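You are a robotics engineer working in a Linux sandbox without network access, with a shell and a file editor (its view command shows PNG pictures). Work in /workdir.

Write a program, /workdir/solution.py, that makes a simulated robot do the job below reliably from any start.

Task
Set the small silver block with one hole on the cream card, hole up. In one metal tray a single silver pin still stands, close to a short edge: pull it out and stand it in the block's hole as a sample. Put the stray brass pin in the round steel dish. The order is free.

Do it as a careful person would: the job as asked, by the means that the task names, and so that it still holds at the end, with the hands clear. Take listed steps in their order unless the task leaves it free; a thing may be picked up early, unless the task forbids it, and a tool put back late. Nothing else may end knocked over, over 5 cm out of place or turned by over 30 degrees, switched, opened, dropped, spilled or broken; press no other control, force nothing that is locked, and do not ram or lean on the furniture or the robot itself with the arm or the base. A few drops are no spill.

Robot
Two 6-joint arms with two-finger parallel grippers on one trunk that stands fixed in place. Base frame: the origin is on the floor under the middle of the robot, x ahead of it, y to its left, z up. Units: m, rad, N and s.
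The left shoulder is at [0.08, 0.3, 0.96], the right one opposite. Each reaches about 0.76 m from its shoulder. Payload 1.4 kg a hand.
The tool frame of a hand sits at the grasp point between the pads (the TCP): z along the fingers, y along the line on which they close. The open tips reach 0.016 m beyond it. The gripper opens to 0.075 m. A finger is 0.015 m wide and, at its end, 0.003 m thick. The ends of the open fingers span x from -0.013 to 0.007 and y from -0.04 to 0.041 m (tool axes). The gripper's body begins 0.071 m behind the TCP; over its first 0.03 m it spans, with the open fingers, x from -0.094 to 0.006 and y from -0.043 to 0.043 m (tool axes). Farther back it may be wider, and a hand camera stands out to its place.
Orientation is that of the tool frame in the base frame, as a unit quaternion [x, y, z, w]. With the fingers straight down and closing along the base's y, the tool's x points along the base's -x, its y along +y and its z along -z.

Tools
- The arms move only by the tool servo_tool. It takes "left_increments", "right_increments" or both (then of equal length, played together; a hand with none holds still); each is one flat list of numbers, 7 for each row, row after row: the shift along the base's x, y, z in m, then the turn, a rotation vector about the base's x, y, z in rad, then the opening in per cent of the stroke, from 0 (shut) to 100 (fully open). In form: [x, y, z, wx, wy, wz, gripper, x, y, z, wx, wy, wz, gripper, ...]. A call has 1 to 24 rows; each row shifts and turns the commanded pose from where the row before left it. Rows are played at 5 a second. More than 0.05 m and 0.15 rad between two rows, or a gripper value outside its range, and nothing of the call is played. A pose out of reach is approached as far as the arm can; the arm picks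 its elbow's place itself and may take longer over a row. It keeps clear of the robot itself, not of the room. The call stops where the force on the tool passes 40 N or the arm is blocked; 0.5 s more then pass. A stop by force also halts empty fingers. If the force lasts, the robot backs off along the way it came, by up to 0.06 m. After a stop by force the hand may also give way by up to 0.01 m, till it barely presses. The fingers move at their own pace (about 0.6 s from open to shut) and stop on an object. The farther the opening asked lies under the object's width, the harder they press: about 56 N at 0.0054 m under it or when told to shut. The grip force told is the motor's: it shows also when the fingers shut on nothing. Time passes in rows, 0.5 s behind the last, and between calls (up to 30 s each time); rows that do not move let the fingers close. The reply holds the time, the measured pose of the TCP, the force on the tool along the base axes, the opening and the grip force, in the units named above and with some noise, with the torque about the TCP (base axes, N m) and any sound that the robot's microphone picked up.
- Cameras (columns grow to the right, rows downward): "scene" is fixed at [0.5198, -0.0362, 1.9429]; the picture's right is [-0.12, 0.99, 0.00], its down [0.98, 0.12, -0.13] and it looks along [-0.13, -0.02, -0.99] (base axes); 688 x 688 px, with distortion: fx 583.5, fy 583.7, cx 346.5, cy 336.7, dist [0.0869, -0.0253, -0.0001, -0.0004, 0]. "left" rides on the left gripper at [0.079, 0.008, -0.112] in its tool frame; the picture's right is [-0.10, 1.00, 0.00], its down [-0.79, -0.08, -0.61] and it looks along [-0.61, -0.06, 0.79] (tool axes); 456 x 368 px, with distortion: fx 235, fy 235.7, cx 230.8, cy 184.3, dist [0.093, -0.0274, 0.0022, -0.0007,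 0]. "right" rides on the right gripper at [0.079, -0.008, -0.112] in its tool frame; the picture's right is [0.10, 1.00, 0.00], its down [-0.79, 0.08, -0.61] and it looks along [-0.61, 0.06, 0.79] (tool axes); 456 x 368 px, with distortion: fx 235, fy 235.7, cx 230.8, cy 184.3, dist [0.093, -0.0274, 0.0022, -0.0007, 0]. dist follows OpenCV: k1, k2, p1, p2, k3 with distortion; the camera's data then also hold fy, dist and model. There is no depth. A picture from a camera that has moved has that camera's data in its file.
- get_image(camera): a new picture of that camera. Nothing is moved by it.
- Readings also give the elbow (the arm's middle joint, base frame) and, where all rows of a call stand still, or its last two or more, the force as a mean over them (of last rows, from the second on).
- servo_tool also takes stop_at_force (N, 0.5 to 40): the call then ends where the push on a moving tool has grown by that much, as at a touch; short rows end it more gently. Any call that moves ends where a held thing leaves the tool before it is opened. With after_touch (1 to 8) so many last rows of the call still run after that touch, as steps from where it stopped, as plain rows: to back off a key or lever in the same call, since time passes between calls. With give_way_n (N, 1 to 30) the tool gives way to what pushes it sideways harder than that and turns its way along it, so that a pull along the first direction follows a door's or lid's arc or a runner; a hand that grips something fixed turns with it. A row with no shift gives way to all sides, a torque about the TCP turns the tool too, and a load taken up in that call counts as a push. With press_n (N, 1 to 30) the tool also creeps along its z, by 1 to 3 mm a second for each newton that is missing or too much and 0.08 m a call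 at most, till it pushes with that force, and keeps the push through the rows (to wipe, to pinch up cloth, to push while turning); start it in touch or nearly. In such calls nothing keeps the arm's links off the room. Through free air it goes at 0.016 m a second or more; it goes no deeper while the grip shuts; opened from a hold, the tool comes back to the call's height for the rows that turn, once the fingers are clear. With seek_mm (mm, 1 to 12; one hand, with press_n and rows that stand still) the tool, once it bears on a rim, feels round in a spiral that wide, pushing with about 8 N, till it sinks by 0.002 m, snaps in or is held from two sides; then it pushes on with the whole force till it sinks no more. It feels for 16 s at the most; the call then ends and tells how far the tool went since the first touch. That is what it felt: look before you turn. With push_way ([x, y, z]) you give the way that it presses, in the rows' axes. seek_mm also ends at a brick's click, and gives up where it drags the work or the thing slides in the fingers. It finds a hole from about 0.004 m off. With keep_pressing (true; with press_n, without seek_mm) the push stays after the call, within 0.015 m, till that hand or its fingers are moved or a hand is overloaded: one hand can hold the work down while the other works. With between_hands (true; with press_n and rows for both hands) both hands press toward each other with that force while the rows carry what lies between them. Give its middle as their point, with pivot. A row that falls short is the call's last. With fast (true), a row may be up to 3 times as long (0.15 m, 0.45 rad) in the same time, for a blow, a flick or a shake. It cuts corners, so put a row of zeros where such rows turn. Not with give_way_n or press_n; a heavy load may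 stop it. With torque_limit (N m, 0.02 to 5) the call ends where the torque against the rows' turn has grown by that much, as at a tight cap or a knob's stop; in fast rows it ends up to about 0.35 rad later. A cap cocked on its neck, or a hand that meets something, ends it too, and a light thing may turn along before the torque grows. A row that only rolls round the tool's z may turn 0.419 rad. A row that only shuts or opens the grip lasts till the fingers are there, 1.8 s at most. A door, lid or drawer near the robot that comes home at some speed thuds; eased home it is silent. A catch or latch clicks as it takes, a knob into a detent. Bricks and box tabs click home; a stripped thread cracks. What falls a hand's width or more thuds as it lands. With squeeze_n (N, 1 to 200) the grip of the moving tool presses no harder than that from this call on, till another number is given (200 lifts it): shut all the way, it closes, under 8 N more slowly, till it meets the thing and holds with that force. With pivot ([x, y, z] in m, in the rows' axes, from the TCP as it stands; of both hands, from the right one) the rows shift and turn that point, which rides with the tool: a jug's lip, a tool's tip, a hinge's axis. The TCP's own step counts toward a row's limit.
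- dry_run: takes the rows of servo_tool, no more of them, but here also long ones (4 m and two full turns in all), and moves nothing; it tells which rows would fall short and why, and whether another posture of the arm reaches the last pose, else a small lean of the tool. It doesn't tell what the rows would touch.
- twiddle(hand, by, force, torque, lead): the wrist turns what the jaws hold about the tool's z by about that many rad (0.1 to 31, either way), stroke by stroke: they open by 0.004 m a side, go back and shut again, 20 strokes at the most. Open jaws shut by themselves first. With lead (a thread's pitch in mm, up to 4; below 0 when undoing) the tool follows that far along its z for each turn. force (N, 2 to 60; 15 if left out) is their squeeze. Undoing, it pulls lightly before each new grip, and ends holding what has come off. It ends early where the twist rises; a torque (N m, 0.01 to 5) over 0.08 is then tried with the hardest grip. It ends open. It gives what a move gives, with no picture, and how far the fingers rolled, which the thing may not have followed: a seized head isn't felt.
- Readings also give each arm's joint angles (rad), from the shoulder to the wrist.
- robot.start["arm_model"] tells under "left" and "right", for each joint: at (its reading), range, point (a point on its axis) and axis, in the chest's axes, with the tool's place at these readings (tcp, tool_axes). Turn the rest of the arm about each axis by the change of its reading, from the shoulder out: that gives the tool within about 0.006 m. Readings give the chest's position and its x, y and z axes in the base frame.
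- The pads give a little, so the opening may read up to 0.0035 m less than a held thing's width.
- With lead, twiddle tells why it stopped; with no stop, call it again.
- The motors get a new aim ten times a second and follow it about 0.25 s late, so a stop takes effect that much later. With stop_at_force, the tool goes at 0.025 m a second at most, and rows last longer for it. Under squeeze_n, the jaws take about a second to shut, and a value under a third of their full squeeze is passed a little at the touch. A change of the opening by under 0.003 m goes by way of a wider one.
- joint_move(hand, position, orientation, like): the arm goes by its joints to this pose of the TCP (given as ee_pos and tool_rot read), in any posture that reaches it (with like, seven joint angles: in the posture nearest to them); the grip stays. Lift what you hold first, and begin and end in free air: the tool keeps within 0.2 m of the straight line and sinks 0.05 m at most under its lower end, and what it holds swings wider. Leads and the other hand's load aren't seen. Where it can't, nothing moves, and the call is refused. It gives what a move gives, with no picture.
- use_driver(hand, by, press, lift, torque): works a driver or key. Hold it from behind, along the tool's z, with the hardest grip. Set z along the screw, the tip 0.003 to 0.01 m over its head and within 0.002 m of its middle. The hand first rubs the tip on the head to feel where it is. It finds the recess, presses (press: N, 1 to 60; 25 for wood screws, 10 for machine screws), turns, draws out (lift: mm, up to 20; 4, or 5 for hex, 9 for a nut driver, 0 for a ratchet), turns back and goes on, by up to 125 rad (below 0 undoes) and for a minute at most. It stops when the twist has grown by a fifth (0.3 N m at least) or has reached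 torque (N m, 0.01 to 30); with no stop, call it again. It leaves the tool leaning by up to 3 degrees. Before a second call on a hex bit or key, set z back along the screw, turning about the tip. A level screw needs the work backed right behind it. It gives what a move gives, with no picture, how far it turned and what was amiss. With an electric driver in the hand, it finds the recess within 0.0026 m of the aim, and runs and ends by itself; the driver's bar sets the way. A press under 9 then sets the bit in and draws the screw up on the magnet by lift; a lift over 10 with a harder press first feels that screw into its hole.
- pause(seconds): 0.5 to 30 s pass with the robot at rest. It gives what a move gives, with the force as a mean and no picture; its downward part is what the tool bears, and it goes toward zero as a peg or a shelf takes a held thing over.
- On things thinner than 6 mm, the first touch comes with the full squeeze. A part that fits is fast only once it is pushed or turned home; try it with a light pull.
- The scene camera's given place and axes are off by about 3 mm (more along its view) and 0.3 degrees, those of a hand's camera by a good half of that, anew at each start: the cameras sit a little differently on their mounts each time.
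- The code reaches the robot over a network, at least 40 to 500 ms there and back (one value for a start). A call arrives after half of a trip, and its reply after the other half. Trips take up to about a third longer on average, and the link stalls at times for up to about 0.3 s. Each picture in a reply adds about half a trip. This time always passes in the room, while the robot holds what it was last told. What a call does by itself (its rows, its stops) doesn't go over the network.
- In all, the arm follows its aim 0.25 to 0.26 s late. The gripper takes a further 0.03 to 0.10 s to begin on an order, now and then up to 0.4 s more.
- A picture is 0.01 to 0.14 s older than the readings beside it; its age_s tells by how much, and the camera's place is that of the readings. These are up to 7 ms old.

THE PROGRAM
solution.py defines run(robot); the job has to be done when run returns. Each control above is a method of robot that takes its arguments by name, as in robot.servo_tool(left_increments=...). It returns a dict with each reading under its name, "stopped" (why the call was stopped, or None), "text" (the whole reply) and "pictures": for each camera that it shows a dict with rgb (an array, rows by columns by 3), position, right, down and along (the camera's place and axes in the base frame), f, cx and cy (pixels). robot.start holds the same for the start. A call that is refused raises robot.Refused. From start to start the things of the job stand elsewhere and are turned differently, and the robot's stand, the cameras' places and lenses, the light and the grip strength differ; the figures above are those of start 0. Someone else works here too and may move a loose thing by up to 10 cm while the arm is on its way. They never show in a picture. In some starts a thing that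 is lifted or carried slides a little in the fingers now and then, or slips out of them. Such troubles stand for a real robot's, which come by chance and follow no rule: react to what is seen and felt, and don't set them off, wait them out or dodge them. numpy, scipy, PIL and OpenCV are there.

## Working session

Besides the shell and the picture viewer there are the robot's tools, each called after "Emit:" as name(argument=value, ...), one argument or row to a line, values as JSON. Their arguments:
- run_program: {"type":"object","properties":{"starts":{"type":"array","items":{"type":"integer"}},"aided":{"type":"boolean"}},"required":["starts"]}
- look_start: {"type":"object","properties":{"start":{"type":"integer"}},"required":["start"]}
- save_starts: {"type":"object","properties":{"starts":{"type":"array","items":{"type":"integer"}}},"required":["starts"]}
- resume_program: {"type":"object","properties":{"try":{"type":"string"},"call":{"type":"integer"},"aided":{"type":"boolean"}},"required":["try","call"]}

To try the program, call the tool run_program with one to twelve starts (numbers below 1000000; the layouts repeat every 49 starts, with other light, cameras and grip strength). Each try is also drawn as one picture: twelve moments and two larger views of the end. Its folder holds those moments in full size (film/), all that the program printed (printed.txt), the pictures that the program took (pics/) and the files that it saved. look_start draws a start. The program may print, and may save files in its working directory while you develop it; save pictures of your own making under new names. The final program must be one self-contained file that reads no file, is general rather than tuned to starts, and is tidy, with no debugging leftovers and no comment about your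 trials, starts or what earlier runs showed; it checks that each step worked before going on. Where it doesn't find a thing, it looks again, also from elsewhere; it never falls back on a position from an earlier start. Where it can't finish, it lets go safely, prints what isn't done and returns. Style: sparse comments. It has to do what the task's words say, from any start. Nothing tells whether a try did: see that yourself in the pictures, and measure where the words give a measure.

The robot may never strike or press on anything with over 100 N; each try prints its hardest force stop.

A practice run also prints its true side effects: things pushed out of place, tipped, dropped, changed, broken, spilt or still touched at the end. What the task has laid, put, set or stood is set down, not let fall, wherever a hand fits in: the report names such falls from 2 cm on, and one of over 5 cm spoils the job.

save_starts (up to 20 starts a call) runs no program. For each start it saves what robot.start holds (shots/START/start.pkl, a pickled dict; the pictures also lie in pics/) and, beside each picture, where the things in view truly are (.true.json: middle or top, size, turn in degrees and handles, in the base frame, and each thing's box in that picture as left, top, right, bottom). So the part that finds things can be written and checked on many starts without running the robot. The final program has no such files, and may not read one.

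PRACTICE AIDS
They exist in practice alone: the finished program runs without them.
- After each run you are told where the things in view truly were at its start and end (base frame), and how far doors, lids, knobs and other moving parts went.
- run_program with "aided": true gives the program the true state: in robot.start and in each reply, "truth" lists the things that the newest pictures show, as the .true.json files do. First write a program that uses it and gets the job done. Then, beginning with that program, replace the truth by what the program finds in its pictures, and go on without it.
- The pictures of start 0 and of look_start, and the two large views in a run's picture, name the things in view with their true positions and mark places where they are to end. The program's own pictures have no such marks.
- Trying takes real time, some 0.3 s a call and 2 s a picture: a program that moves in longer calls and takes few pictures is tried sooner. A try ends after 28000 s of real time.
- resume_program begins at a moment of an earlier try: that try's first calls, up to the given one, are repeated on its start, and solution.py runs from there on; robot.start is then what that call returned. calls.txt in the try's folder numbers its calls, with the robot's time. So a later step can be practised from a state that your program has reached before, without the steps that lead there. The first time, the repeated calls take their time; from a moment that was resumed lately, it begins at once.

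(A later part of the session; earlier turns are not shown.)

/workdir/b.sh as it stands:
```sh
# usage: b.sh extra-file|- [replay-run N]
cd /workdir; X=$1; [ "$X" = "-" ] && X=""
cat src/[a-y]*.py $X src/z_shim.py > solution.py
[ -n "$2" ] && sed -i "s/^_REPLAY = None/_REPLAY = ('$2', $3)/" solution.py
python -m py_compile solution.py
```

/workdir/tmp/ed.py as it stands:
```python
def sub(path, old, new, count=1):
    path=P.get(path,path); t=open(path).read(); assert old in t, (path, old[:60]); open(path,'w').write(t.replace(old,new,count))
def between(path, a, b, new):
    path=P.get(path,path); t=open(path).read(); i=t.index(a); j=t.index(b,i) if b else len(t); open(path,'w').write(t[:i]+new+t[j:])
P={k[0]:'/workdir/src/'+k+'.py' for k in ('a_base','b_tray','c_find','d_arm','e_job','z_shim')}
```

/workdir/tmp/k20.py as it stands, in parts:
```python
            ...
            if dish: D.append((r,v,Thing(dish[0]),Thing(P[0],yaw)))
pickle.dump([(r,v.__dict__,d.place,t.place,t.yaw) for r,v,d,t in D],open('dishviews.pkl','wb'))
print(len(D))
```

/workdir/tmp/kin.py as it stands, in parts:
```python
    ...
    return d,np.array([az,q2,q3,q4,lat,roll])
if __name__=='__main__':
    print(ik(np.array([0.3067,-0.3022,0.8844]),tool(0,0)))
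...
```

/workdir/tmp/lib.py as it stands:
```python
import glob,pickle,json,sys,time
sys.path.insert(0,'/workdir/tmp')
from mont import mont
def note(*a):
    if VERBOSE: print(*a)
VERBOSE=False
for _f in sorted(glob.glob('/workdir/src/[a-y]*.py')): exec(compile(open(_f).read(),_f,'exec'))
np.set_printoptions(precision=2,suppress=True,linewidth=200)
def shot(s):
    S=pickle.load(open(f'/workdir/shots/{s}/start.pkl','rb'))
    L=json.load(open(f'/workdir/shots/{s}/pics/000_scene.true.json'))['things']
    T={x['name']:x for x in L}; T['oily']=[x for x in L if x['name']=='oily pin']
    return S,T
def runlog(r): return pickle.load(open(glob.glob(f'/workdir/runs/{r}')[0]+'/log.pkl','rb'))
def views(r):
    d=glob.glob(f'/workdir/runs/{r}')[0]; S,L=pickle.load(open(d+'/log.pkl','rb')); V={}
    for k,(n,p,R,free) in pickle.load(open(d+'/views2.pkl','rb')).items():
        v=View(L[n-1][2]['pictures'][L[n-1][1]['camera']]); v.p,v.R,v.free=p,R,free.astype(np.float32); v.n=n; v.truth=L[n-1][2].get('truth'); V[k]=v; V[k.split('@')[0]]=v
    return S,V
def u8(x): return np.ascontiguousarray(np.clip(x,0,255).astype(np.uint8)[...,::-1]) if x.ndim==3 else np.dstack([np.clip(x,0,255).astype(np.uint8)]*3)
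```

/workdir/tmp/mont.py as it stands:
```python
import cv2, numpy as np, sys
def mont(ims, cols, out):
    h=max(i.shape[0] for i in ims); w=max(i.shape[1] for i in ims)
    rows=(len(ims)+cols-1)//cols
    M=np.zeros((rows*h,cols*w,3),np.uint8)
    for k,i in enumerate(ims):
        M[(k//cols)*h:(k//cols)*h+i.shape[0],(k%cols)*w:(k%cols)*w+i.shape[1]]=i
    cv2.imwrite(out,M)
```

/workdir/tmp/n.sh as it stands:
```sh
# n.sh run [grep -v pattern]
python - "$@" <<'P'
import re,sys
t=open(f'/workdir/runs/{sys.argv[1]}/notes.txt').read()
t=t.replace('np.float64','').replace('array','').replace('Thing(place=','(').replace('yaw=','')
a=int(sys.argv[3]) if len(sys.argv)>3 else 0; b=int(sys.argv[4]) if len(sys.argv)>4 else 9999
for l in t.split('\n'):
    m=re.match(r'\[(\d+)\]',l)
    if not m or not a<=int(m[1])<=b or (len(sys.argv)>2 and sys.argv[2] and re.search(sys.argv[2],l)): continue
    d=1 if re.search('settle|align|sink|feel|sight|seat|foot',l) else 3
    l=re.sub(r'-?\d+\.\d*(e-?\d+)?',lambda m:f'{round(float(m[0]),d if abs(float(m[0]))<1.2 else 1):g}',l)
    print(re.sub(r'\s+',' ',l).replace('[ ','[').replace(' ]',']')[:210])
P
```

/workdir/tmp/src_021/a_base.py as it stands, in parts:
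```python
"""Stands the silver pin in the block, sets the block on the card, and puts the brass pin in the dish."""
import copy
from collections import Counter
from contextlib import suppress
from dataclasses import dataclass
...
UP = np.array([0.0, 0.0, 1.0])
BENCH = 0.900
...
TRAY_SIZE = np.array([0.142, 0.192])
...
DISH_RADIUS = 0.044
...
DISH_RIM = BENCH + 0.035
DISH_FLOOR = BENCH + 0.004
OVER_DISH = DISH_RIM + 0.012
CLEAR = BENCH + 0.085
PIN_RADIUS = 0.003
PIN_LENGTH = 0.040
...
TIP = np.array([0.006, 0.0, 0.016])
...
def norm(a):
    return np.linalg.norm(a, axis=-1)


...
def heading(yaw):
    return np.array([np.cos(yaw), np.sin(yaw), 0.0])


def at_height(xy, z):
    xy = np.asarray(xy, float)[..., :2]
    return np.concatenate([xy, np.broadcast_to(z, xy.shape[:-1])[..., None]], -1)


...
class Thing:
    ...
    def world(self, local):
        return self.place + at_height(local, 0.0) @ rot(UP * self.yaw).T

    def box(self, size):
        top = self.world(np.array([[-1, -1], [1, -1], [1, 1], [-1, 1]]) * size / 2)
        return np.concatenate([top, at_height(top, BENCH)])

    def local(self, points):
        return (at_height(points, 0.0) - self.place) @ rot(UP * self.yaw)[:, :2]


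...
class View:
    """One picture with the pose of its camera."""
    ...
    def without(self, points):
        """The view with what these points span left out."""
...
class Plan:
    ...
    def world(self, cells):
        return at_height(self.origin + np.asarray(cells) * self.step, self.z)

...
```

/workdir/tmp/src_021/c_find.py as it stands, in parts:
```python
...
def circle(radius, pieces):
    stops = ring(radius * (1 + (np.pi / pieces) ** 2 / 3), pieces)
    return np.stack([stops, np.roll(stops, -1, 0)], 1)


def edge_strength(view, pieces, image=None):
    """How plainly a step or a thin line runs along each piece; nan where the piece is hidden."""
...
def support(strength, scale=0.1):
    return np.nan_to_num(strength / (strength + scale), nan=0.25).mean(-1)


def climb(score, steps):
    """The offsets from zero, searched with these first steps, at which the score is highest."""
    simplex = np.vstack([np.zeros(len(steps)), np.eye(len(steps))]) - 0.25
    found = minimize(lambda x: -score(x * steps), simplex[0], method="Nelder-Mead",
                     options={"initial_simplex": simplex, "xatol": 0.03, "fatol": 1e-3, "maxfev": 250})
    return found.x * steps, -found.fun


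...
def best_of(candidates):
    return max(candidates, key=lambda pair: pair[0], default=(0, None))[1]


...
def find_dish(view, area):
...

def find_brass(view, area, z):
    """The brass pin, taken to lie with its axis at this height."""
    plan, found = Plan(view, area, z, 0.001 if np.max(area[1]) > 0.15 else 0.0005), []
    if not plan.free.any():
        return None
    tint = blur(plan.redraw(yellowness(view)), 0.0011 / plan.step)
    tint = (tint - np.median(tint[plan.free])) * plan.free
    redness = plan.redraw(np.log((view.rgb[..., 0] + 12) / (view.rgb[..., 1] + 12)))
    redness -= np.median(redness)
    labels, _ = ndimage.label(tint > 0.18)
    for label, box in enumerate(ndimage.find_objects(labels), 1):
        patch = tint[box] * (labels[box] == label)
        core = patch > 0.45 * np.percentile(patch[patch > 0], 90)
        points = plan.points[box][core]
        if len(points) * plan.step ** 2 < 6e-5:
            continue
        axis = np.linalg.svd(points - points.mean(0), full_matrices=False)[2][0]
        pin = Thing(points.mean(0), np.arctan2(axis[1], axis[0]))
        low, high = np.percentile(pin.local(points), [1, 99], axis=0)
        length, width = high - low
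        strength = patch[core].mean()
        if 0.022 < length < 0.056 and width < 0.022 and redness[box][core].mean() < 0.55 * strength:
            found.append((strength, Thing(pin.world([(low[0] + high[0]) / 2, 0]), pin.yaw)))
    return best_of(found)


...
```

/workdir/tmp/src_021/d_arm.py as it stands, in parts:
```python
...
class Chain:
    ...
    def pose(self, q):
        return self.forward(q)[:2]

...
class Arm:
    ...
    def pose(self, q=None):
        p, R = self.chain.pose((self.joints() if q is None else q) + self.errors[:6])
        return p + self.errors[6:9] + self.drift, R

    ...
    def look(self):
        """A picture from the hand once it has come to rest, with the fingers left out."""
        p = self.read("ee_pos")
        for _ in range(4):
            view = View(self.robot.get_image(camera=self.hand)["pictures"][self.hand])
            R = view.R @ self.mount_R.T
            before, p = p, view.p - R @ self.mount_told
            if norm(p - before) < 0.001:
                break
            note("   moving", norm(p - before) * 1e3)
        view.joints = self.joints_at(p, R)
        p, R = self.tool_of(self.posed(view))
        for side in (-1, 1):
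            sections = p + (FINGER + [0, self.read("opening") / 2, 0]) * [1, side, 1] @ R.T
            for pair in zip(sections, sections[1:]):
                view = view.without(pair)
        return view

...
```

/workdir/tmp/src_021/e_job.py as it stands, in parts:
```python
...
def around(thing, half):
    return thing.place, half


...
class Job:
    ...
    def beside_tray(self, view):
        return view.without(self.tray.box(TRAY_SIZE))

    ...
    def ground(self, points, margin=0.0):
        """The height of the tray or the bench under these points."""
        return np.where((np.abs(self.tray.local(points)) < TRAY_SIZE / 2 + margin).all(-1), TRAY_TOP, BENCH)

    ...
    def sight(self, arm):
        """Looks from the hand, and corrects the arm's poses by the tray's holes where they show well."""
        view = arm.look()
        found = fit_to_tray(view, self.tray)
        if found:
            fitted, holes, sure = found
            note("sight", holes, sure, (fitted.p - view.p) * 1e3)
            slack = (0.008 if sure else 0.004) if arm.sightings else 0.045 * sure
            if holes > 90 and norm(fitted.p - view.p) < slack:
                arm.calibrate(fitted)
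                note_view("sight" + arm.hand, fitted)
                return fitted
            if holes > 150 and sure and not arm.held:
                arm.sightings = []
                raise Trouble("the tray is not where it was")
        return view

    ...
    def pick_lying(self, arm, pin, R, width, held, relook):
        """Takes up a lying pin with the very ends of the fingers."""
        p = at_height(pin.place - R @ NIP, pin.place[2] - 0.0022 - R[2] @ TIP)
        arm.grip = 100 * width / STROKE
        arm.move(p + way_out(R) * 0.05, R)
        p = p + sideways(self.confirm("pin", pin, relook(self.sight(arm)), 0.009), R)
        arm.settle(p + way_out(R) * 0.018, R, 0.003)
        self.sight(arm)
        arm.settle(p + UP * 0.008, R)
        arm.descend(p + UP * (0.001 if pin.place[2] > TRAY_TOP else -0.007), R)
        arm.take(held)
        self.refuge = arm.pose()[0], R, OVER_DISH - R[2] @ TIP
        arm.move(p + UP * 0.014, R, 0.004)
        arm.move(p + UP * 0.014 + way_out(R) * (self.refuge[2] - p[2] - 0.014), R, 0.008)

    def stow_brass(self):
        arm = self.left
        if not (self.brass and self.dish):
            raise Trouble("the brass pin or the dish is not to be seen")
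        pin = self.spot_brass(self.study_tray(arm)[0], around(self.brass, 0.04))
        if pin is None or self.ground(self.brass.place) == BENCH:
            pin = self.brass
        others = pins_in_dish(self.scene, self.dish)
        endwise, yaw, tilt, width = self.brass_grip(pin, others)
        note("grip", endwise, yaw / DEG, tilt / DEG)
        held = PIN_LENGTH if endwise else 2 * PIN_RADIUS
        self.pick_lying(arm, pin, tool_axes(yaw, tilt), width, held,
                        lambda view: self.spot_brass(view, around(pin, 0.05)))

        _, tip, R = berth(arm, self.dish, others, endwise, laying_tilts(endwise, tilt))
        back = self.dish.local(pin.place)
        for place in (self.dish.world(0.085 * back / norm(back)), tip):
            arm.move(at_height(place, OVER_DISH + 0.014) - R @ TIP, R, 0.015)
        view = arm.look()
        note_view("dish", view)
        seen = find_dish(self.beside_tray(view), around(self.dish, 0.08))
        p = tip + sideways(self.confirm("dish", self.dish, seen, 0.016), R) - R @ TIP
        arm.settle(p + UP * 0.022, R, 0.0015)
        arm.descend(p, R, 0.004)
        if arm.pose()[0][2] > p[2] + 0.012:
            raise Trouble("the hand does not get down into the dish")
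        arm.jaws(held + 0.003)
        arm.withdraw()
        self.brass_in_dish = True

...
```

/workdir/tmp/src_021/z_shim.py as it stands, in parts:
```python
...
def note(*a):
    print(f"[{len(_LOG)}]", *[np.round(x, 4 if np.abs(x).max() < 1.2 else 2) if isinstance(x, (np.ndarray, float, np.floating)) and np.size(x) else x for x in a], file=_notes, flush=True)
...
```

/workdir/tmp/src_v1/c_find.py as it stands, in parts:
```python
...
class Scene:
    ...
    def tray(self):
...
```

```bash
cd /workdir/tmp; cat > k21.py <<'E'
from lib import *
D=pickle.load(open('dishviews.pkl','rb'))
def mk(d):
    v=View.__new__(View); v.__dict__.update(d); return v
def dish_near(view, expected):
    rim=circle(DISH_RADIUS,24); found=[]
    guesses=[expected.place+UP*dz for dz in np.arange(-0.012,0.013,0.003)]
    for g in guesses:
        x,s=climb(lambda x: support(edge_strength(view, Thing(g+x).world(rim))), np.full(3,0.002))
        found.append((s,(s,g+x)))
    return best_of(found)
if __name__=='__main__':
  for r,d,p,tp,ty in D:
    v=mk(d); e=Thing(p); v=v.without(Thing(tp,ty).box(TRAY_SIZE))
    s=find_dish(v,(p,0.08)); t=time.time(); sc,q=dish_near(v,e)
    el=np.degrees(np.arcsin((v.p[2]-DISH_RIM)/norm(v.p-p)))
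    print(r,'elev %.0f'%el,s and (s.place-p)[:2]*1e3,'|',(q-p)*1e3,round(sc,2),round(time.time()-t,2))
E
python k21.py | sort -k3 -n | head -40
```

```text
017_start109 elev 14 [ 1.34 -4.98] | [ 2.77 -7.36 -0.64] 0.69 0.18
019_start115 elev 16 [3.36 1.72] | [2.08 1.33 0.51] 0.72 0.15
020_start132 elev 17 [-2.39  7.32] | [ 6.95 -2.46 -4.22] 0.72 0.17
017_start115 elev 18 [1.6  1.64] | [1.09 1.62 0.22] 0.74 0.17
022_start207 elev 18 [50.51 -0.97] | [ 1.87 -1.25  9.2 ] 0.59 0.14
015_start99 elev 19 [-1.11 -0.24] | [-0.18  1.52 -0.5 ] 0.74 0.16
017_start106 elev 19 [3.74 2.46] | [3.16 2.75 0.02] 0.71 0.2
017_start112 elev 19 [2.94 1.01] | [0.52 1.69 0.94] 0.68 0.18
019_start111 elev 20 [-0.66  4.66] | [-3.12  2.56  1.34] 0.69 0.2
015_start104 elev 21 [-2.3   2.23] | [-1.75  1.77 -0.5 ] 0.75 0.2
019_start112 elev 21 [4.18 1.69] | [2.53 2.65 0.77] 0.72 0.16
022_start207 elev 21 [13.62 38.41] | [  2.9   -3.69 -12.54] 0.61 0.17
022_start207 elev 21 [19.27  6.74] | [ 4.34 -5.32 -9.35] 0.6 0.17
017_start111 elev 22 [-1.96  5.15] | [-1.95  5.13  0.01] 0.73 0.16
021_start139 elev 24 [2.67 1.84] | [1.57 1.39 0.75] 0.81 0.15
015_start103 elev 25 [-2.26 -0.16] | [ 2.06 -1.12 -3.13] 0.64 0.19
022_start204 elev 25 [6.17 2.49] | [4.71 2.05 1.2 ] 0.79 0.17
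019_start118 elev 26 [3.01 4.87] | [ 3.07  4.88 -0.03] 0.7 0.15
022_start202 elev 26 [-2.66 -1.12] | [-1.17 -1.73 -1.21] 0.77 0.16
019_start121 elev 27 [ 1.15 -0.11] | [ 3.98  0.28 -2.01] 0.68 0.17
020_start122 elev 29 [-1.05 25.21] | [ -0.24  12.79 -26.75] 0.35 0.16
020_start114 elev 30 [-3.88 11.03] | [-1.23 11.26 -1.89] 0.65 0.19
022_start201 elev 31 [-4.16  0.53] | [ 3.62 -1.92 -4.83] 0.73 0.22
017_start114 elev 32 [-2.02  2.34] | [-0.49  3.06 -1.47] 0.71 0.23
019_start122 elev 32 [-1.23 11.26] | [-2.46 11.34 -1.61] 0.66 0.15
020_start122 elev 32 [1.71 2.45] | [ 3.52  3.69 -1.86] 0.72 0.16
020_start123 elev 32 [ 1.71 -0.17] | [ 5.71 -1.   -4.1 ] 0.65 0.14
021_start133 elev 33 [1.41 3.07] | [ 3.52  5.01 -2.56] 0.79 0.14
022_start145 elev 33 [-3.49 -1.61] | [ 3.25 -1.06 -3.6 ] 0.75 0.16
022_start146 elev 33 [1.6  2.23] | [ 1.92  2.14 -0.3 ] 0.76 0.16
019_start114 elev 34 [-2.09 -1.09] | [ 3.34  0.77 -2.94] 0.71 0.14
020_start125 elev 34 [ 1.12 -0.85] | [ 3.03 -1.1  -1.97] 0.74 0.16
020_start127 elev 34 [-1.71  3.42] | [ 1.25  2.04 -3.72] 0.7 0.16
020_start130 elev 34 [-3.67  2.92] | [ 2.    3.39 -6.63] 0.68 0.16
021_start114 elev 34 [ 0.35 -0.21] | [ 2.47  0.71 -2.1 ] 0.7 0.17
021_start122 elev 35 [2.16 5.12] | [ 5.07  7.07 -4.37] 0.7 0.17
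020_start129 elev 36 [0.82 1.62] | [ 2.23 -0.9  -3.25] 0.72 0.17
022_start143 elev 37 [-0.35  4.25] | [ 5.09  2.65 -5.05] 0.73 0.21
017_start110 elev 38 [1.53 4.55] | [ 2.2   5.25 -0.99] 0.72 0.19
017_start107 elev 39 [0.49 2.93] | [ 3.19  1.27 -3.98] 0.73 0.17
```

```bash
cd /workdir/tmp; python - <<'E'
from ed import *
sub('a','import copy\n','import copy\nimport time\n')
sub('a','OVER_DISH = DISH_RIM + 0.012\n','OVER_DISH = DISH_RIM + 0.012\nCARRY = DISH_RIM + 0.035\n')
sub('d','''        for _ in range(4):
            view = View(self.robot.get_image''','''        for _ in range(4):
            time.sleep(0.2)
            view = View(self.robot.get_image''')
sub('c','''def find_brass(''','''def track_dish(view, expected):
    """The dish close to its expected place, in a view so low that the rim's width has to tell the distance."""
    rim, found = circle(DISH_RADIUS, 24), []
    for guess in expected.place + np.outer(np.arange(-0.012, 0.013, 0.003), UP):
        x, score = climb(lambda x: support(edge_strength(view, Thing(guess + x).world(rim))), np.full(3, 0.002))
        if score > 0.52:
            found.append((score, Thing(at_height(guess + x, DISH_RIM))))
    return best_of(found)


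def find_brass(''')
sub('e','self.refuge = arm.pose()[0], R, OVER_DISH - R[2] @ TIP','self.refuge = arm.pose()[0], R, CARRY - R[2] @ TIP')
sub('e','at_height(place, OVER_DISH + 0.014)','at_height(place, CARRY)')
sub('e','seen = find_dish(self.beside_tray(view), around(self.dish, 0.08))','seen = track_dish(self.beside_tray(view), self.dish)')
E
cat > k22.py <<'E'
from k21 import *
# false confirmations: pretend the dish was expected elsewhere
rng=np.random.default_rng(0); bad=0;n=0; S=[]
for r,d,p,tp,ty in D:
    v=mk(d).without(Thing(tp,ty).box(TRAY_SIZE)); s0,q0=dish_near(v,Thing(p))
    S.append(s0)
    if s0<0.52: continue
    for k in range(4):
        off=heading(rng.uniform(0,7))*rng.uniform(0.02,0.1)
        s,q=dish_near(v,Thing(p+off)); n+=1
        if s>0.45 and norm((q-p-off)[:2])<0.016 and norm((q-q0)[:2])>0.004: bad+=1; print(r,off*1e3,round(s,2),(q-p-off)*1e3)
    for k in range(2):
        off=heading(rng.uniform(0,7))*0.009
        s,q=dish_near(v,Thing(at_height(q0,DISH_RIM)+off))
        if norm((q-q0)[:2])>0.003 or s<0.52: print('   capture miss',r,off*1e3,round(s,2),round(s0,2),(q-q0)*1e3)
print(bad,n,np.sort(S)[:8])
E
python k22.py
```

```text
015_start104 [-29.88 -34.64   0.  ] 0.45 [  7.3  -13.89   8.99]
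015_start104 [-24.68 -40.04   0.  ] 0.45 [ 2.45 -8.36  8.93]
   capture miss 016_start100 [ 3.43 -8.32  0.  ] 0.52 0.63 [-0.64 -3.68 -8.57]
017_start106 [95.32 20.2   0.  ] 0.52 [ 12.09   2.84 -25.68]
017_start106 [49.4  84.42  0.  ] 0.45 [1.24 1.7  3.62]
   capture miss 017_start106 [ 7.78 -4.52  0.  ] 0.71 0.71 [ 7.91  5.11 -2.6 ]
017_start108 [  6.74 -20.18   0.  ] 0.5 [  7.48  10.6  -27.56]
017_start109 [57.66 29.96  0.  ] 0.56 [14.17 -6.36  3.08]
017_start109 [-9.4  38.19  0.  ] 0.45 [-3.13 -3.58  9.7 ]
017_start111 [ 29.77 -10.7    0.  ] 0.54 [8.91 8.75 2.49]
017_start112 [49.08  3.43  0.  ] 0.52 [ -9.33   0.8  -10.5 ]
   capture miss 017_start112 [ 8.76 -2.05  0.  ] 0.68 0.68 [ 7.94  3.4  -3.3 ]
   capture miss 017_start112 [8.23 3.64 0.  ] 0.69 0.68 [ 5.83  4.14 -2.82]
017_start115 [40.46 61.48  0.  ] 0.56 [ 0.88  3.52 -2.67]
017_start115 [  9.54 -31.97   0.  ] 0.54 [-11.37  -0.66  14.51]
017_start117 [23.17 11.3   0.  ] 0.51 [ -1.24   3.03 -20.52]
019_start111 [ 14.82 -54.86   0.  ] 0.56 [  7.53 -11.37  10.75]
019_start111 [52.81 40.08  0.  ] 0.47 [ -1.31  -3.86 -16.74]
   capture miss 019_start111 [-8.65 -2.49  0.  ] 0.69 0.69 [-3.59 -0.73  0.15]
   capture miss 019_start111 [7.23 5.36 0.  ] 0.69 0.69 [ 2.33  2.08 -1.25]
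019_start112 [ 45.61 -36.64   0.  ] 0.48 [ 3.88 -2.03  8.76]
019_start112 [ 56.75 -37.87   0.  ] 0.48 [-7.26 -0.8   8.76]
019_start112 [-11.75 -92.35   0.  ] 0.5 [ 0.6  -3.38 19.92]
019_start115 [42.98 63.05  0.  ] 0.57 [-7.53 -4.46 25.41]
019_start115 [ 84.75 -50.28   0.  ] 0.69 [ 2.98  6.79 -2.69]
019_start115 [ 50.15 -19.84   0.  ] 0.68 [ 5.3  -6.43  5.56]
   capture miss 019_start116 [7.13 5.5  0.  ] 0.44 0.66 [ -2.51   7.34 -11.35]
019_start118 [-23.84  10.13   0.  ] 0.46 [ 2.2  -3.86 15.34]
019_start118 [61.87 71.7   0.  ] 0.51 [ 3.32 -1.04  3.39]
019_start121 [  7.4  -45.64   0.  ] 0.45 [-0.9  -6.53  8.2 ]
019_start121 [24.88 69.68  0.  ] 0.48 [ 2.16 -5.36  2.9 ]
019_start122 [34.09 11.39  0.  ] 0.49 [ -6.99  11.35 -16.52]
   capture miss 019_start122 [0.12 9.   0.  ] 0.73 0.66 [ 3.66  1.45 -1.07]
   capture miss 019_start122 [-6.51 -6.22  0.  ] 0.73 0.66 [ 3.66  1.45 -1.06]
020_start122 [31.62  5.85  0.  ] 0.48 [ -0.11   0.92 -14.58]
020_start122 [25.97 36.76  0.  ] 0.52 [ 15.55   2.21 -41.56]
020_start123 [18.72 10.44  0.  ] 0.52 [-4.56 -8.08 -9.79]
   capture miss 020_start123 [7.69 4.67 0.  ] 0.56 0.65 [ 6.22 -1.17 -9.26]
020_start127 [16.07 12.56  0.  ] 0.5 [  8.88  -6.79 -17.44]
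020_start132 [  1.59 -49.48   0.  ] 0.65 [ 1.5  -3.   11.15]
020_start132 [-41.04 -50.5    0.  ] 0.52 [  1.05 -12.73  17.34]
020_start132 [49.13 13.74  0.  ] 0.48 [ 0.25  3.65 -6.88]
021_start114 [23.86 -0.48  0.  ] 0.55 [  4.53  13.67 -15.53]
021_start139 [44.34 -9.18  0.  ] 0.56 [-8.41 -3.76 -6.93]
021_start139 [ 10.73 -29.93   0.  ] 0.52 [ 3.63 -1.69 12.47]
   capture miss 021_start139 [9.   0.15 0.  ] 0.66 0.81 [13.3   3.32 -1.32]
   capture miss 022_start143 [7.5  4.98 0.  ] 0.61 0.73 [ 6.03  3.86 -4.23]
022_start146 [36.44 40.06  0.  ] 0.46 [ 5.72 -5.03 10.41]
022_start202 [27.15 29.08  0.  ] 0.49 [ 4.92 -0.94 -5.76]
022_start202 [ 45.03 -33.43   0.  ] 0.61 [  6.48  10.11 -22.28]
022_start202 [ 25.45 -24.01   0.  ] 0.54 [-8.28  6.84 -0.37]
022_start204 [ 39.84 -42.19   0.  ] 0.61 [-8.44 -2.22 22.5 ]
022_start204 [-35.11  18.07   0.  ] 0.5 [ 9.55 -8.41 16.3 ]
022_start205 [20.94  8.07  0.  ] 0.55 [  5.61  -7.2  -22.83]
   capture miss 022_start206 [ 8.99 -0.46  0.  ] 0.42 0.66 [ 12.94   2.24 -10.47]
022_start207 [ -6.72 -41.39   0.  ] 0.59 [ 4.55 -7.32  9.59]
   capture miss 022_start207 [7.45 5.05 0.  ] 0.58 0.59 [ 6.23  2.92 -3.71]
   capture miss 022_start207 [-8.91  1.26  0.  ] 0.6 0.59 [-13.06  -0.41   5.35]
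022_start207 [19.3  -8.68  0.  ] 0.55 [ -7.88  -0.68 -12.9 ]
022_start207 [ 16.08 -49.32   0.  ] 0.46 [ 7.8  -5.67 -0.73]
022_start207 [35.08  7.97  0.  ] 0.59 [ 2.54 -5.4  11.83]
022_start207 [ 55.19 -15.52   0.  ] 0.69 [ 3.3  -9.08  9.89]
022_start207 [70.88 30.91  0.  ] 0.7 [ 11.72 -10.48   3.99]
022_start207 [94.9   9.67  0.  ] 0.71 [-6.21  5.23  2.34]
49 288 [0.35 0.59 0.6  0.61 0.63 0.63 0.63 0.63]
```

```bash
cd /workdir/tmp; python - <<'E'
from ed import *
between('c','def track_dish(','def find_brass(','')
sub('e','seen = track_dish(self.beside_tray(view), self.dish)','seen = find_dish(self.beside_tray(view), around(self.dish, 0.08))')
E
cd ..; sh tmp/n.sh 021_start122 'settle|feel|seat |sink|lying|survey' | head -40; grep -l TROUBLE runs/02[0-2]*/notes.txt | while read f; do echo $f; grep TROUBLE $f; done
```

```text
[7] mount True [-1.7 0.14 3.5]
[9] sight 290 True [12 12.4 -3.3]
[11] sight 281 True [0.5 0.1 -0.1]
[11] grip True 2.1 58
[13] moving 1.2
[14] sight 246 True [0.4 2.5 -0.2]
[14] confirm pin [0.669 -0.251 0]
[16] sight 89 False [0.2 -4.2 0.4]
[22] width 38.8
[24] leaning 0.165
[27] confirm dish [2.1 5.1 0]
[39] mount True [1.3 -1.2 -0.11]
[41] sight 269 True [7.5 0.5 -0.4]
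[43] sight 296 True [0.1 2 -0.2]
[43] pin? (np.int64(3), np.int64(1)) [0.056 0.058 0.062 0.184] [0.201 0.165 0.215 0.157]
[43] tilt 38
[45] sight 254 True [-0.3 0.2 -0.3]
[47] sight 208 True [0.5 -1.1 0.4]
[50] sight 181 True [26.5 -0.2 -0.1]
[50] TROUBLE the tray is not where it was
[58] sight 272 True [-0.2 -1 -0.1]
[60] sight 297 True [-0.1 2.1 0.1]
[60] pin? (np.int64(3), np.int64(1)) [0.062 0.062 0.069 0.168] [0.202 0.165 0.14 0.166]
[60] tilt 38
[62] sight 259 True [-0 0.4 -0.4]
[65] sight 192 False [0.2 -1.3 0.4]
[67] sight 191 True [0.5 -0.2 -0.1]
[67] confirm tray [0 0 0]
[68] width 4.6
[69] sight 203 True [-0.3 1.9 -0.4]
[69] foot [19.1 -0.8 31.2]
[113] empty None
[115] block grip 0.04 0.062 40
[117] empty None
[117] confirm block [-0.54 0.013 0]
[122] width 39.8
[124] lifted [-1.5 -1.2 12.1]
[125] carried [1.01 2.3 24.9]
[136] empty 0
[138] real time 257.1 cpu 13.8
runs/020_start114/notes.txt
[339] TROUBLE the silver pin did not go into the hole
runs/020_start122/notes.txt
[25] TROUBLE the left hand has missed its grip
[57] TROUBLE the left hand has missed its grip
[88] TROUBLE the dish is not where it was
[230] TROUBLE the right hand has lost its hold
runs/020_start126/notes.txt
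[123] TROUBLE the block is not where it was
runs/020_start132/notes.txt
[21] TROUBLE the tray is not where it was
[37] TROUBLE the tray is not where it was
runs/021_start122/notes.txt
[50] TROUBLE the tray is not where it was
runs/022_start206/notes.txt
[20] TROUBLE the left hand has missed its grip
runs/022_start207/notes.txt
[35] TROUBLE the dish is not where it was
[74] TROUBLE the dish is not where it was
```

```bash
cd /workdir/tmp; python - <<'E'
from ed import *
sub('e','if holes > 150 and sure and not arm.held:','if holes > 220 and sure and not arm.held:')
E
cat > x_moved.py <<'E'

_done = set()
def _astray(job, name, key):
    if key in _done: return
    _done.add(key)
    thing = getattr(job, name)
    rng = np.random.default_rng(int(thing.place[0] * 1e6) + len(_done))
    for _ in range(200):
        place = thing.place + heading(rng.uniform(0, 7)) * rng.uniform(0.03, 0.1)
        others = [getattr(job, n) for n in ("dish", "block", "card") if n != name]
        if (job.ground(place, 0.055) == BENCH and abs(place[0] - job.tray.place[0]) < 0.085
                and all(norm(o.local(place)) > 0.09 for o in others)):
            note("ASTRAY", name, (place - thing.place) * 1e3)
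            setattr(job, name, Thing(place, thing.yaw + rng.uniform(-0.4, 0.4) * (name != "dish")))
            return
_a, _b, _c = Job.stow_brass, Job.stand_pin, Job.set_block
def _sb(job): _astray(job, "dish", 1); _a(job)
def _sp(job): _astray(job, "block", 2); _b(job)
def _sk(job):
    if 3 in _done: _astray(job, "card", 4)
    _astray(job, "block", 3); _c(job)
Job.stow_brass, Job.stand_pin, Job.set_block = _sb, _sp, _sk
E
cd ..; sh b.sh tmp/x_moved.py; cat tmp/sum.py
```

```text
import re,sys,glob
N=r'-?\d+\.\d*(?:e-?\d+)?'
for f in sorted(glob.glob(f'/workdir/runs/{sys.argv[1]}*/notes.txt')):
    out=[];feel=[];seat=[]
    def flush():
        if feel: out.append(f'feel n={len(feel)} from {feel[0][0]:.1f},{feel[0][1]:.1f} to {feel[-1][0]:.1f},{feel[-1][1]:.1f},{feel[-1][2]:.1f} show {feel[-1][3]:.1f} seat '+' '.join(f'{s[2]:.0f}' for s in seat))
        feel.clear(); seat.clear()
    for l in open(f):
        m=re.match(r'\[(\d+)\] (.*)',l)
        if not m: continue
        t=m[2]; x=[float(a) for a in re.findall(N,t)]
        if 'moving' in t: continue
        if t.startswith(' feel'): feel.append(x); continue
        if t.startswith(' seat'): seat.append(x); continue
        flush()
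        if re.match('TROUBLE|STOPPED',t): out.append(f'[{m[1]}] '+t[:150])
        elif t.startswith('tilt'): out.append(f'tilt {x[0]:.0f}')
        elif t.startswith('mount'): out.append(('m' if 'True' in t else 'NOMOUNT ')+','.join(f'{a:.0f}' for a in x))
        elif t.startswith('confirm tray') and x: pass
        elif t.startswith('confirm'): out.append(t.split()[1]+(f' {x[0]:.0f},{x[1]:.0f}' if x else ' NONE'))
        elif t.startswith('  pin?'): out.append(f'pin {x[3]:.2f}/{x[2]:.2f}'+('' if '(3), np.int64(1)' in t else ' WRONG'))
        elif t.startswith('empty') and x: out.append(f'empty {x[0]:.1f}')
        elif t.startswith('survey') and 'None' in t: out.append(f'[{m[1]}] survey '+''.join('x' if a=='None' else '.' for a in re.findall('None|Thing',t)))
    print(f.split('/')[3][4:],'; '.join(out))
```

Emit:
run_program(
  starts=[207,208,209,210,211,212,213,214],
)

```text
start 207: the program ran to its end; ended at 612 s after 367 calls; force stops 0; side effects: dish was pushed out of place; picture: runs/023_start207/film.png
truly, at the start (base frame, m): sample stand middle [0.527, -0.307, 0.912], turned 113.0 degrees; route card middle [0.651, -0.266, 0.9], turned -138.0 degrees; marked pin middle [0.565, -0.094, 0.923], turned -131.0 degrees; sample stand hole top [0.527, -0.307, 0.904], turned 113.0 degrees; brass pin middle [0.58, 0.01, 0.922], turned 0.0 degrees; steel dish middle [0.678, 0.191, 0.918], turned -43.0 degrees; oily pin middle [0.668, 0.18, 0.907], turned 44.0 degrees; oily pin middle [0.688, 0.201, 0.907], turned 50.0 degrees; outfeed pin tray middle [0.6, -0.02, 0.909], turned -90.0 degrees
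truly, at the end (base frame, m): sample stand middle [0.652, -0.266, 0.912], turned -176.0 degrees; route card middle [0.651, -0.265, 0.9], turned -138.0 degrees; marked pin middle [0.651, -0.266, 0.924], turned -95.0 degrees; sample stand hole top [0.652, -0.266, 0.904], turned -176.0 degrees; brass pin middle [0.676, 0.122, 0.907], turned 67.0 degrees; steel dish middle [0.673, 0.13, 0.918], turned -20.0 degrees
truly, parts that move: start button slides from 0 (shut) to 4 (open) mm: -0 at the start, -0 to -0 on the way, -0 at the end; focus button slides from 0 (shut) to 4 (open) mm: -0 at the start, -0 to -0 on the way, -0 at the end; laser switch turns from 0 (shut) to 90 (open) degrees: 90 at the start, 90 to 90 on the way, 90 at the end
Trouble: the dish is not where it was.
Trouble: the block is not where it was.
Trouble: the block is not where it was.

start 208: the program ran to its end; ended at 402 s after 194 calls; force stops 0; side effects: none; picture: runs/023_start208/film.png
truly, at the start (base frame, m): sample stand middle [0.493, -0.249, 0.912], turned 180.0 degrees; route card middle [0.655, -0.163, 0.9], turned 104.0 degrees; marked pin middle [0.515, 0.022, 0.923], turned -131.0 degrees; sample stand hole top [0.493, -0.249, 0.904], turned 180.0 degrees; brass pin middle [0.53, 0.126, 0.922], turned 0.0 degrees; steel dish middle [0.591, 0.291, 0.918], turned -60.0 degrees; oily pin middle [0.578, 0.284, 0.907], turned 27.0 degrees; oily pin middle [0.603, 0.298, 0.907], turned 33.0 degrees; outfeed pin tray middle [0.55, 0.096, 0.909], turned -90.0 degrees
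truly, at the end (base frame, m): sample stand middle [0.654, -0.167, 0.912], turned -167.0 degrees; route card middle [0.655, -0.163, 0.9], turned 104.0 degrees; marked pin middle [0.654, -0.167, 0.924], turned -145.0 degrees; sample stand hole top [0.654, -0.167, 0.904], turned -167.0 degrees; brass pin middle [0.597, 0.288, 0.907], turned -149.0 degrees; steel dish middle [0.591, 0.29, 0.918], turned -60.0 degrees
Trouble: the dish is not where it was.
Trouble: the block is not where it was.

start 209: the program ran to its end; ended at 391 s after 194 calls; force stops 0; side effects: none; picture: runs/023_start209/film.png
truly, at the start (base frame, m): sample stand middle [0.53, -0.149, 0.912], turned 30.0 degrees; route card middle [0.436, -0.159, 0.9], turned 2.0 degrees; marked pin middle [0.515, -0.065, 0.923], turned -131.0 degrees; sample stand hole top [0.53, -0.149, 0.904], turned 30.0 degrees; brass pin middle [0.53, 0.039, 0.922], turned 0.0 degrees; steel dish middle [0.659, 0.254, 0.918], turned -163.0 degrees; oily pin middle [0.655, 0.268, 0.907], turned -76.0 degrees; oily pin middle [0.663, 0.241, 0.907], turned -70.0 degrees; outfeed pin tray middle [0.55, 0.009, 0.909], turned -90.0 degrees
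truly, at the end (base frame, m): sample stand middle [0.435, -0.163, 0.912], turned 2.0 degrees; route card middle [0.436, -0.159, 0.9], turned 2.0 degrees; marked pin middle [0.435, -0.162, 0.924], turned -169.0 degrees; sample stand hole top [0.435, -0.163, 0.904], turned 2.0 degrees; brass pin middle [0.666, 0.258, 0.907], turned 109.0 degrees; steel dish middle [0.659, 0.254, 0.918], turned -163.0 degrees
Trouble: the dish is not where it was.
Trouble: the block is not where it was.

start 210: the program ran to its end; ended at 567 s after 341 calls; force stops 0; side effects: none; picture: runs/023_start210/film.png
truly, at the start (base frame, m): sample stand middle [0.417, -0.235, 0.912], turned -42.0 degrees; route card middle [0.683, -0.21, 0.9], turned 59.0 degrees; marked pin middle [0.515, -0.061, 0.923], turned -131.0 degrees; sample stand hole top [0.417, -0.235, 0.904], turned -42.0 degrees; brass pin middle [0.53, 0.043, 0.922], turned 0.0 degrees; steel dish middle [0.614, 0.266, 0.918], turned -175.0 degrees; oily pin middle [0.613, 0.281, 0.907], turned -88.0 degrees; oily pin middle [0.615, 0.252, 0.907], turned -82.0 degrees; outfeed pin tray middle [0.55, 0.013, 0.909], turned -90.0 degrees
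truly, at the end (base frame, m): sample stand middle [0.686, -0.205, 0.912], turned 8.0 degrees; route card middle [0.683, -0.21, 0.9], turned 59.0 degrees; marked pin middle [0.687, -0.205, 0.924], turned -94.0 degrees; sample stand hole top [0.686, -0.205, 0.904], turned 8.0 degrees; brass pin middle [0.615, 0.266, 0.907], turned -86.0 degrees; steel dish middle [0.614, 0.266, 0.918], turned -175.0 degrees
Trouble: the left hand has missed its grip.
Trouble: the block is not where it was.
Trouble: the block is not where it was.

start 211: the program ran to its end; ended at 472 s after 283 calls; force stops 0; side effects: none; picture: runs/023_start211/film.png
truly, at the start (base frame, m): sample stand middle [0.368, -0.099, 0.912], turned 46.0 degrees; route card middle [0.627, -0.058, 0.9], turned -55.0 degrees; marked pin middle [0.494, 0.046, 0.923], turned -131.0 degrees; sample stand hole top [0.368, -0.099, 0.904], turned 46.0 degrees; brass pin middle [0.509, 0.15, 0.922], turned 0.0 degrees; steel dish middle [0.547, 0.319, 0.918], turned 153.0 degrees; oily pin middle [0.541, 0.306, 0.907], turned -114.0 degrees; oily pin middle [0.554, 0.332, 0.907], turned -120.0 degrees; outfeed pin tray middle [0.529, 0.12, 0.909], turned -90.0 degrees
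truly, at the end (base frame, m): sample stand middle [0.368, -0.099, 0.912], turned 46.0 degrees; route card middle [0.627, -0.058, 0.9], turned -55.0 degrees; marked pin middle [0.375, -0.097, 0.944], turned -135.0 degrees; sample stand hole top [0.368, -0.099, 0.904], turned 46.0 degrees; brass pin middle [0.548, 0.324, 0.907], turned -122.0 degrees; steel dish middle [0.547, 0.319, 0.918], turned 153.0 degrees; oily pin middle [0.554, 0.332, 0.907], turned -120.0 degrees; oily pin middle [0.541, 0.306, 0.907], turned -114.0 degrees
Trouble: the dish is not where it was.
Trouble: the block is not where it was.
Trouble: the block is not where it was.
Trouble: the block is not where it was.
Trouble: the block is not where it was.
Trouble: the block is not where it was.
Trouble: the block is not where it was.
Trouble: the silver pin stands loose on the block.
Trouble: the silver pin stands loose on the block.
Trouble: the silver pin stands loose on the block.
Trouble: the silver pin stands loose on the block.
Not done: the silver pin does not stand in the block.
Not done: the block is not on the card.

start 212: the program ran to its end; ended at 472 s after 237 calls; force stops 0; side effects: none; picture: runs/023_start212/film.png
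truly, at the start (base frame, m): sample stand middle [0.6, -0.364, 0.912], turned -106.0 degrees; route card middle [0.573, -0.133, 0.9], turned -177.0 degrees; sample stand hole top [0.6, -0.364, 0.904], turned -106.0 degrees; brass pin middle [0.634, 0.05, 0.922], turned 0.0 degrees; steel dish middle [0.613, 0.329, 0.918], turned 112.0 degrees; oily pin middle [0.6, 0.324, 0.907], turned -155.0 degrees; oily pin middle [0.627, 0.335, 0.907], turned -161.0 degrees; outfeed pin tray middle [0.654, 0.02, 0.909], turned -90.0 degrees
truly, at the end (base frame, m): sample stand middle [0.567, -0.096, 0.912], turned -69.0 degrees; route card middle [0.569, -0.089, 0.9], turned 176.0 degrees; sample stand hole top [0.567, -0.096, 0.904], turned -69.0 degrees; brass pin middle [0.611, 0.328, 0.907], turned 25.0 degrees; steel dish middle [0.613, 0.329, 0.918], turned 112.0 degrees
Trouble: the dish is not where it was.
Trouble: the block is not where it was.
Trouble: the right hand has lost its hold.
Trouble: the right hand has lost its hold.

start 213: the program ran to its end; ended at 813 s after 426 calls; force stops 0; side effects: none; picture: runs/023_start213/film.png
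truly, at the start (base frame, m): sample stand middle [0.418, -0.292, 0.912], turned 70.0 degrees; route card middle [0.531, -0.397, 0.9], turned 27.0 degrees; marked pin middle [0.515, -0.192, 0.923], turned -131.0 degrees; sample stand hole top [0.418, -0.292, 0.904], turned 70.0 degrees; brass pin middle [0.53, -0.088, 0.922], turned 0.0 degrees; steel dish middle [0.672, 0.119, 0.918], turned 91.0 degrees; oily pin middle [0.658, 0.119, 0.907], turned -176.0 degrees; oily pin middle [0.687, 0.119, 0.907], turned 178.0 degrees
truly, at the end (base frame, m): sample stand middle [0.531, -0.401, 0.912], turned 26.0 degrees; route card middle [0.531, -0.397, 0.9], turned 27.0 degrees; marked pin middle [0.53, -0.401, 0.924], turned 174.0 degrees; sample stand hole top [0.531, -0.401, 0.904], turned 26.0 degrees; brass pin middle [0.681, 0.12, 0.911], turned 72.0 degrees; steel dish middle [0.672, 0.119, 0.918], turned 91.0 degrees
truly, parts that move: start button slides from 0 (shut) to 4 (open) mm: -0 at the start, -0 to -0 on the way, -0 at the end; laser switch turns from 0 (shut) to 90 (open) degrees: 90 at the start, 90 to 90 on the way, 90 at the end; focus button slides from 0 (shut) to 4 (open) mm: -0 at the start, -0 to -0 on the way, -0 at the end
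Trouble: the dish is not where it was.
Trouble: the block is not where it was.

start 214: the program ran to its end; ended at 511 s after 256 calls; force stops 0; side effects: none; picture: runs/023_start214/film.png
truly, at the start (base frame, m): sample stand middle [0.514, -0.275, 0.912], turned 75.0 degrees; route card middle [0.497, -0.1, 0.9], turned 141.0 degrees; marked pin middle [0.515, -0.004, 0.923], turned -131.0 degrees; sample stand hole top [0.514, -0.275, 0.904], turned 75.0 degrees; brass pin middle [0.53, 0.1, 0.922], turned 0.0 degrees; steel dish middle [0.539, 0.276, 0.918], turned 53.0 degrees; oily pin middle [0.528, 0.284, 0.907], turned 146.0 degrees; oily pin middle [0.551, 0.267, 0.907], turned 140.0 degrees; outfeed pin tray middle [0.55, 0.07, 0.909], turned -90.0 degrees
truly, at the end (base frame, m): sample stand middle [0.498, -0.101, 0.912], turned -40.0 degrees; route card middle [0.497, -0.1, 0.9], turned 141.0 degrees; marked pin middle [0.498, -0.1, 0.924], turned 87.0 degrees; sample stand hole top [0.498, -0.101, 0.904], turned -40.0 degrees; brass pin middle [0.543, 0.274, 0.907], turned 144.0 degrees; steel dish middle [0.539, 0.276, 0.918], turned 54.0 degrees; oily pin middle [0.528, 0.285, 0.907], turned 147.0 degrees
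Trouble: the dish is not where it was.
Trouble: the block is not where it was.
Trouble: the block is not where it was.
Trouble: the block is not where it was.
```

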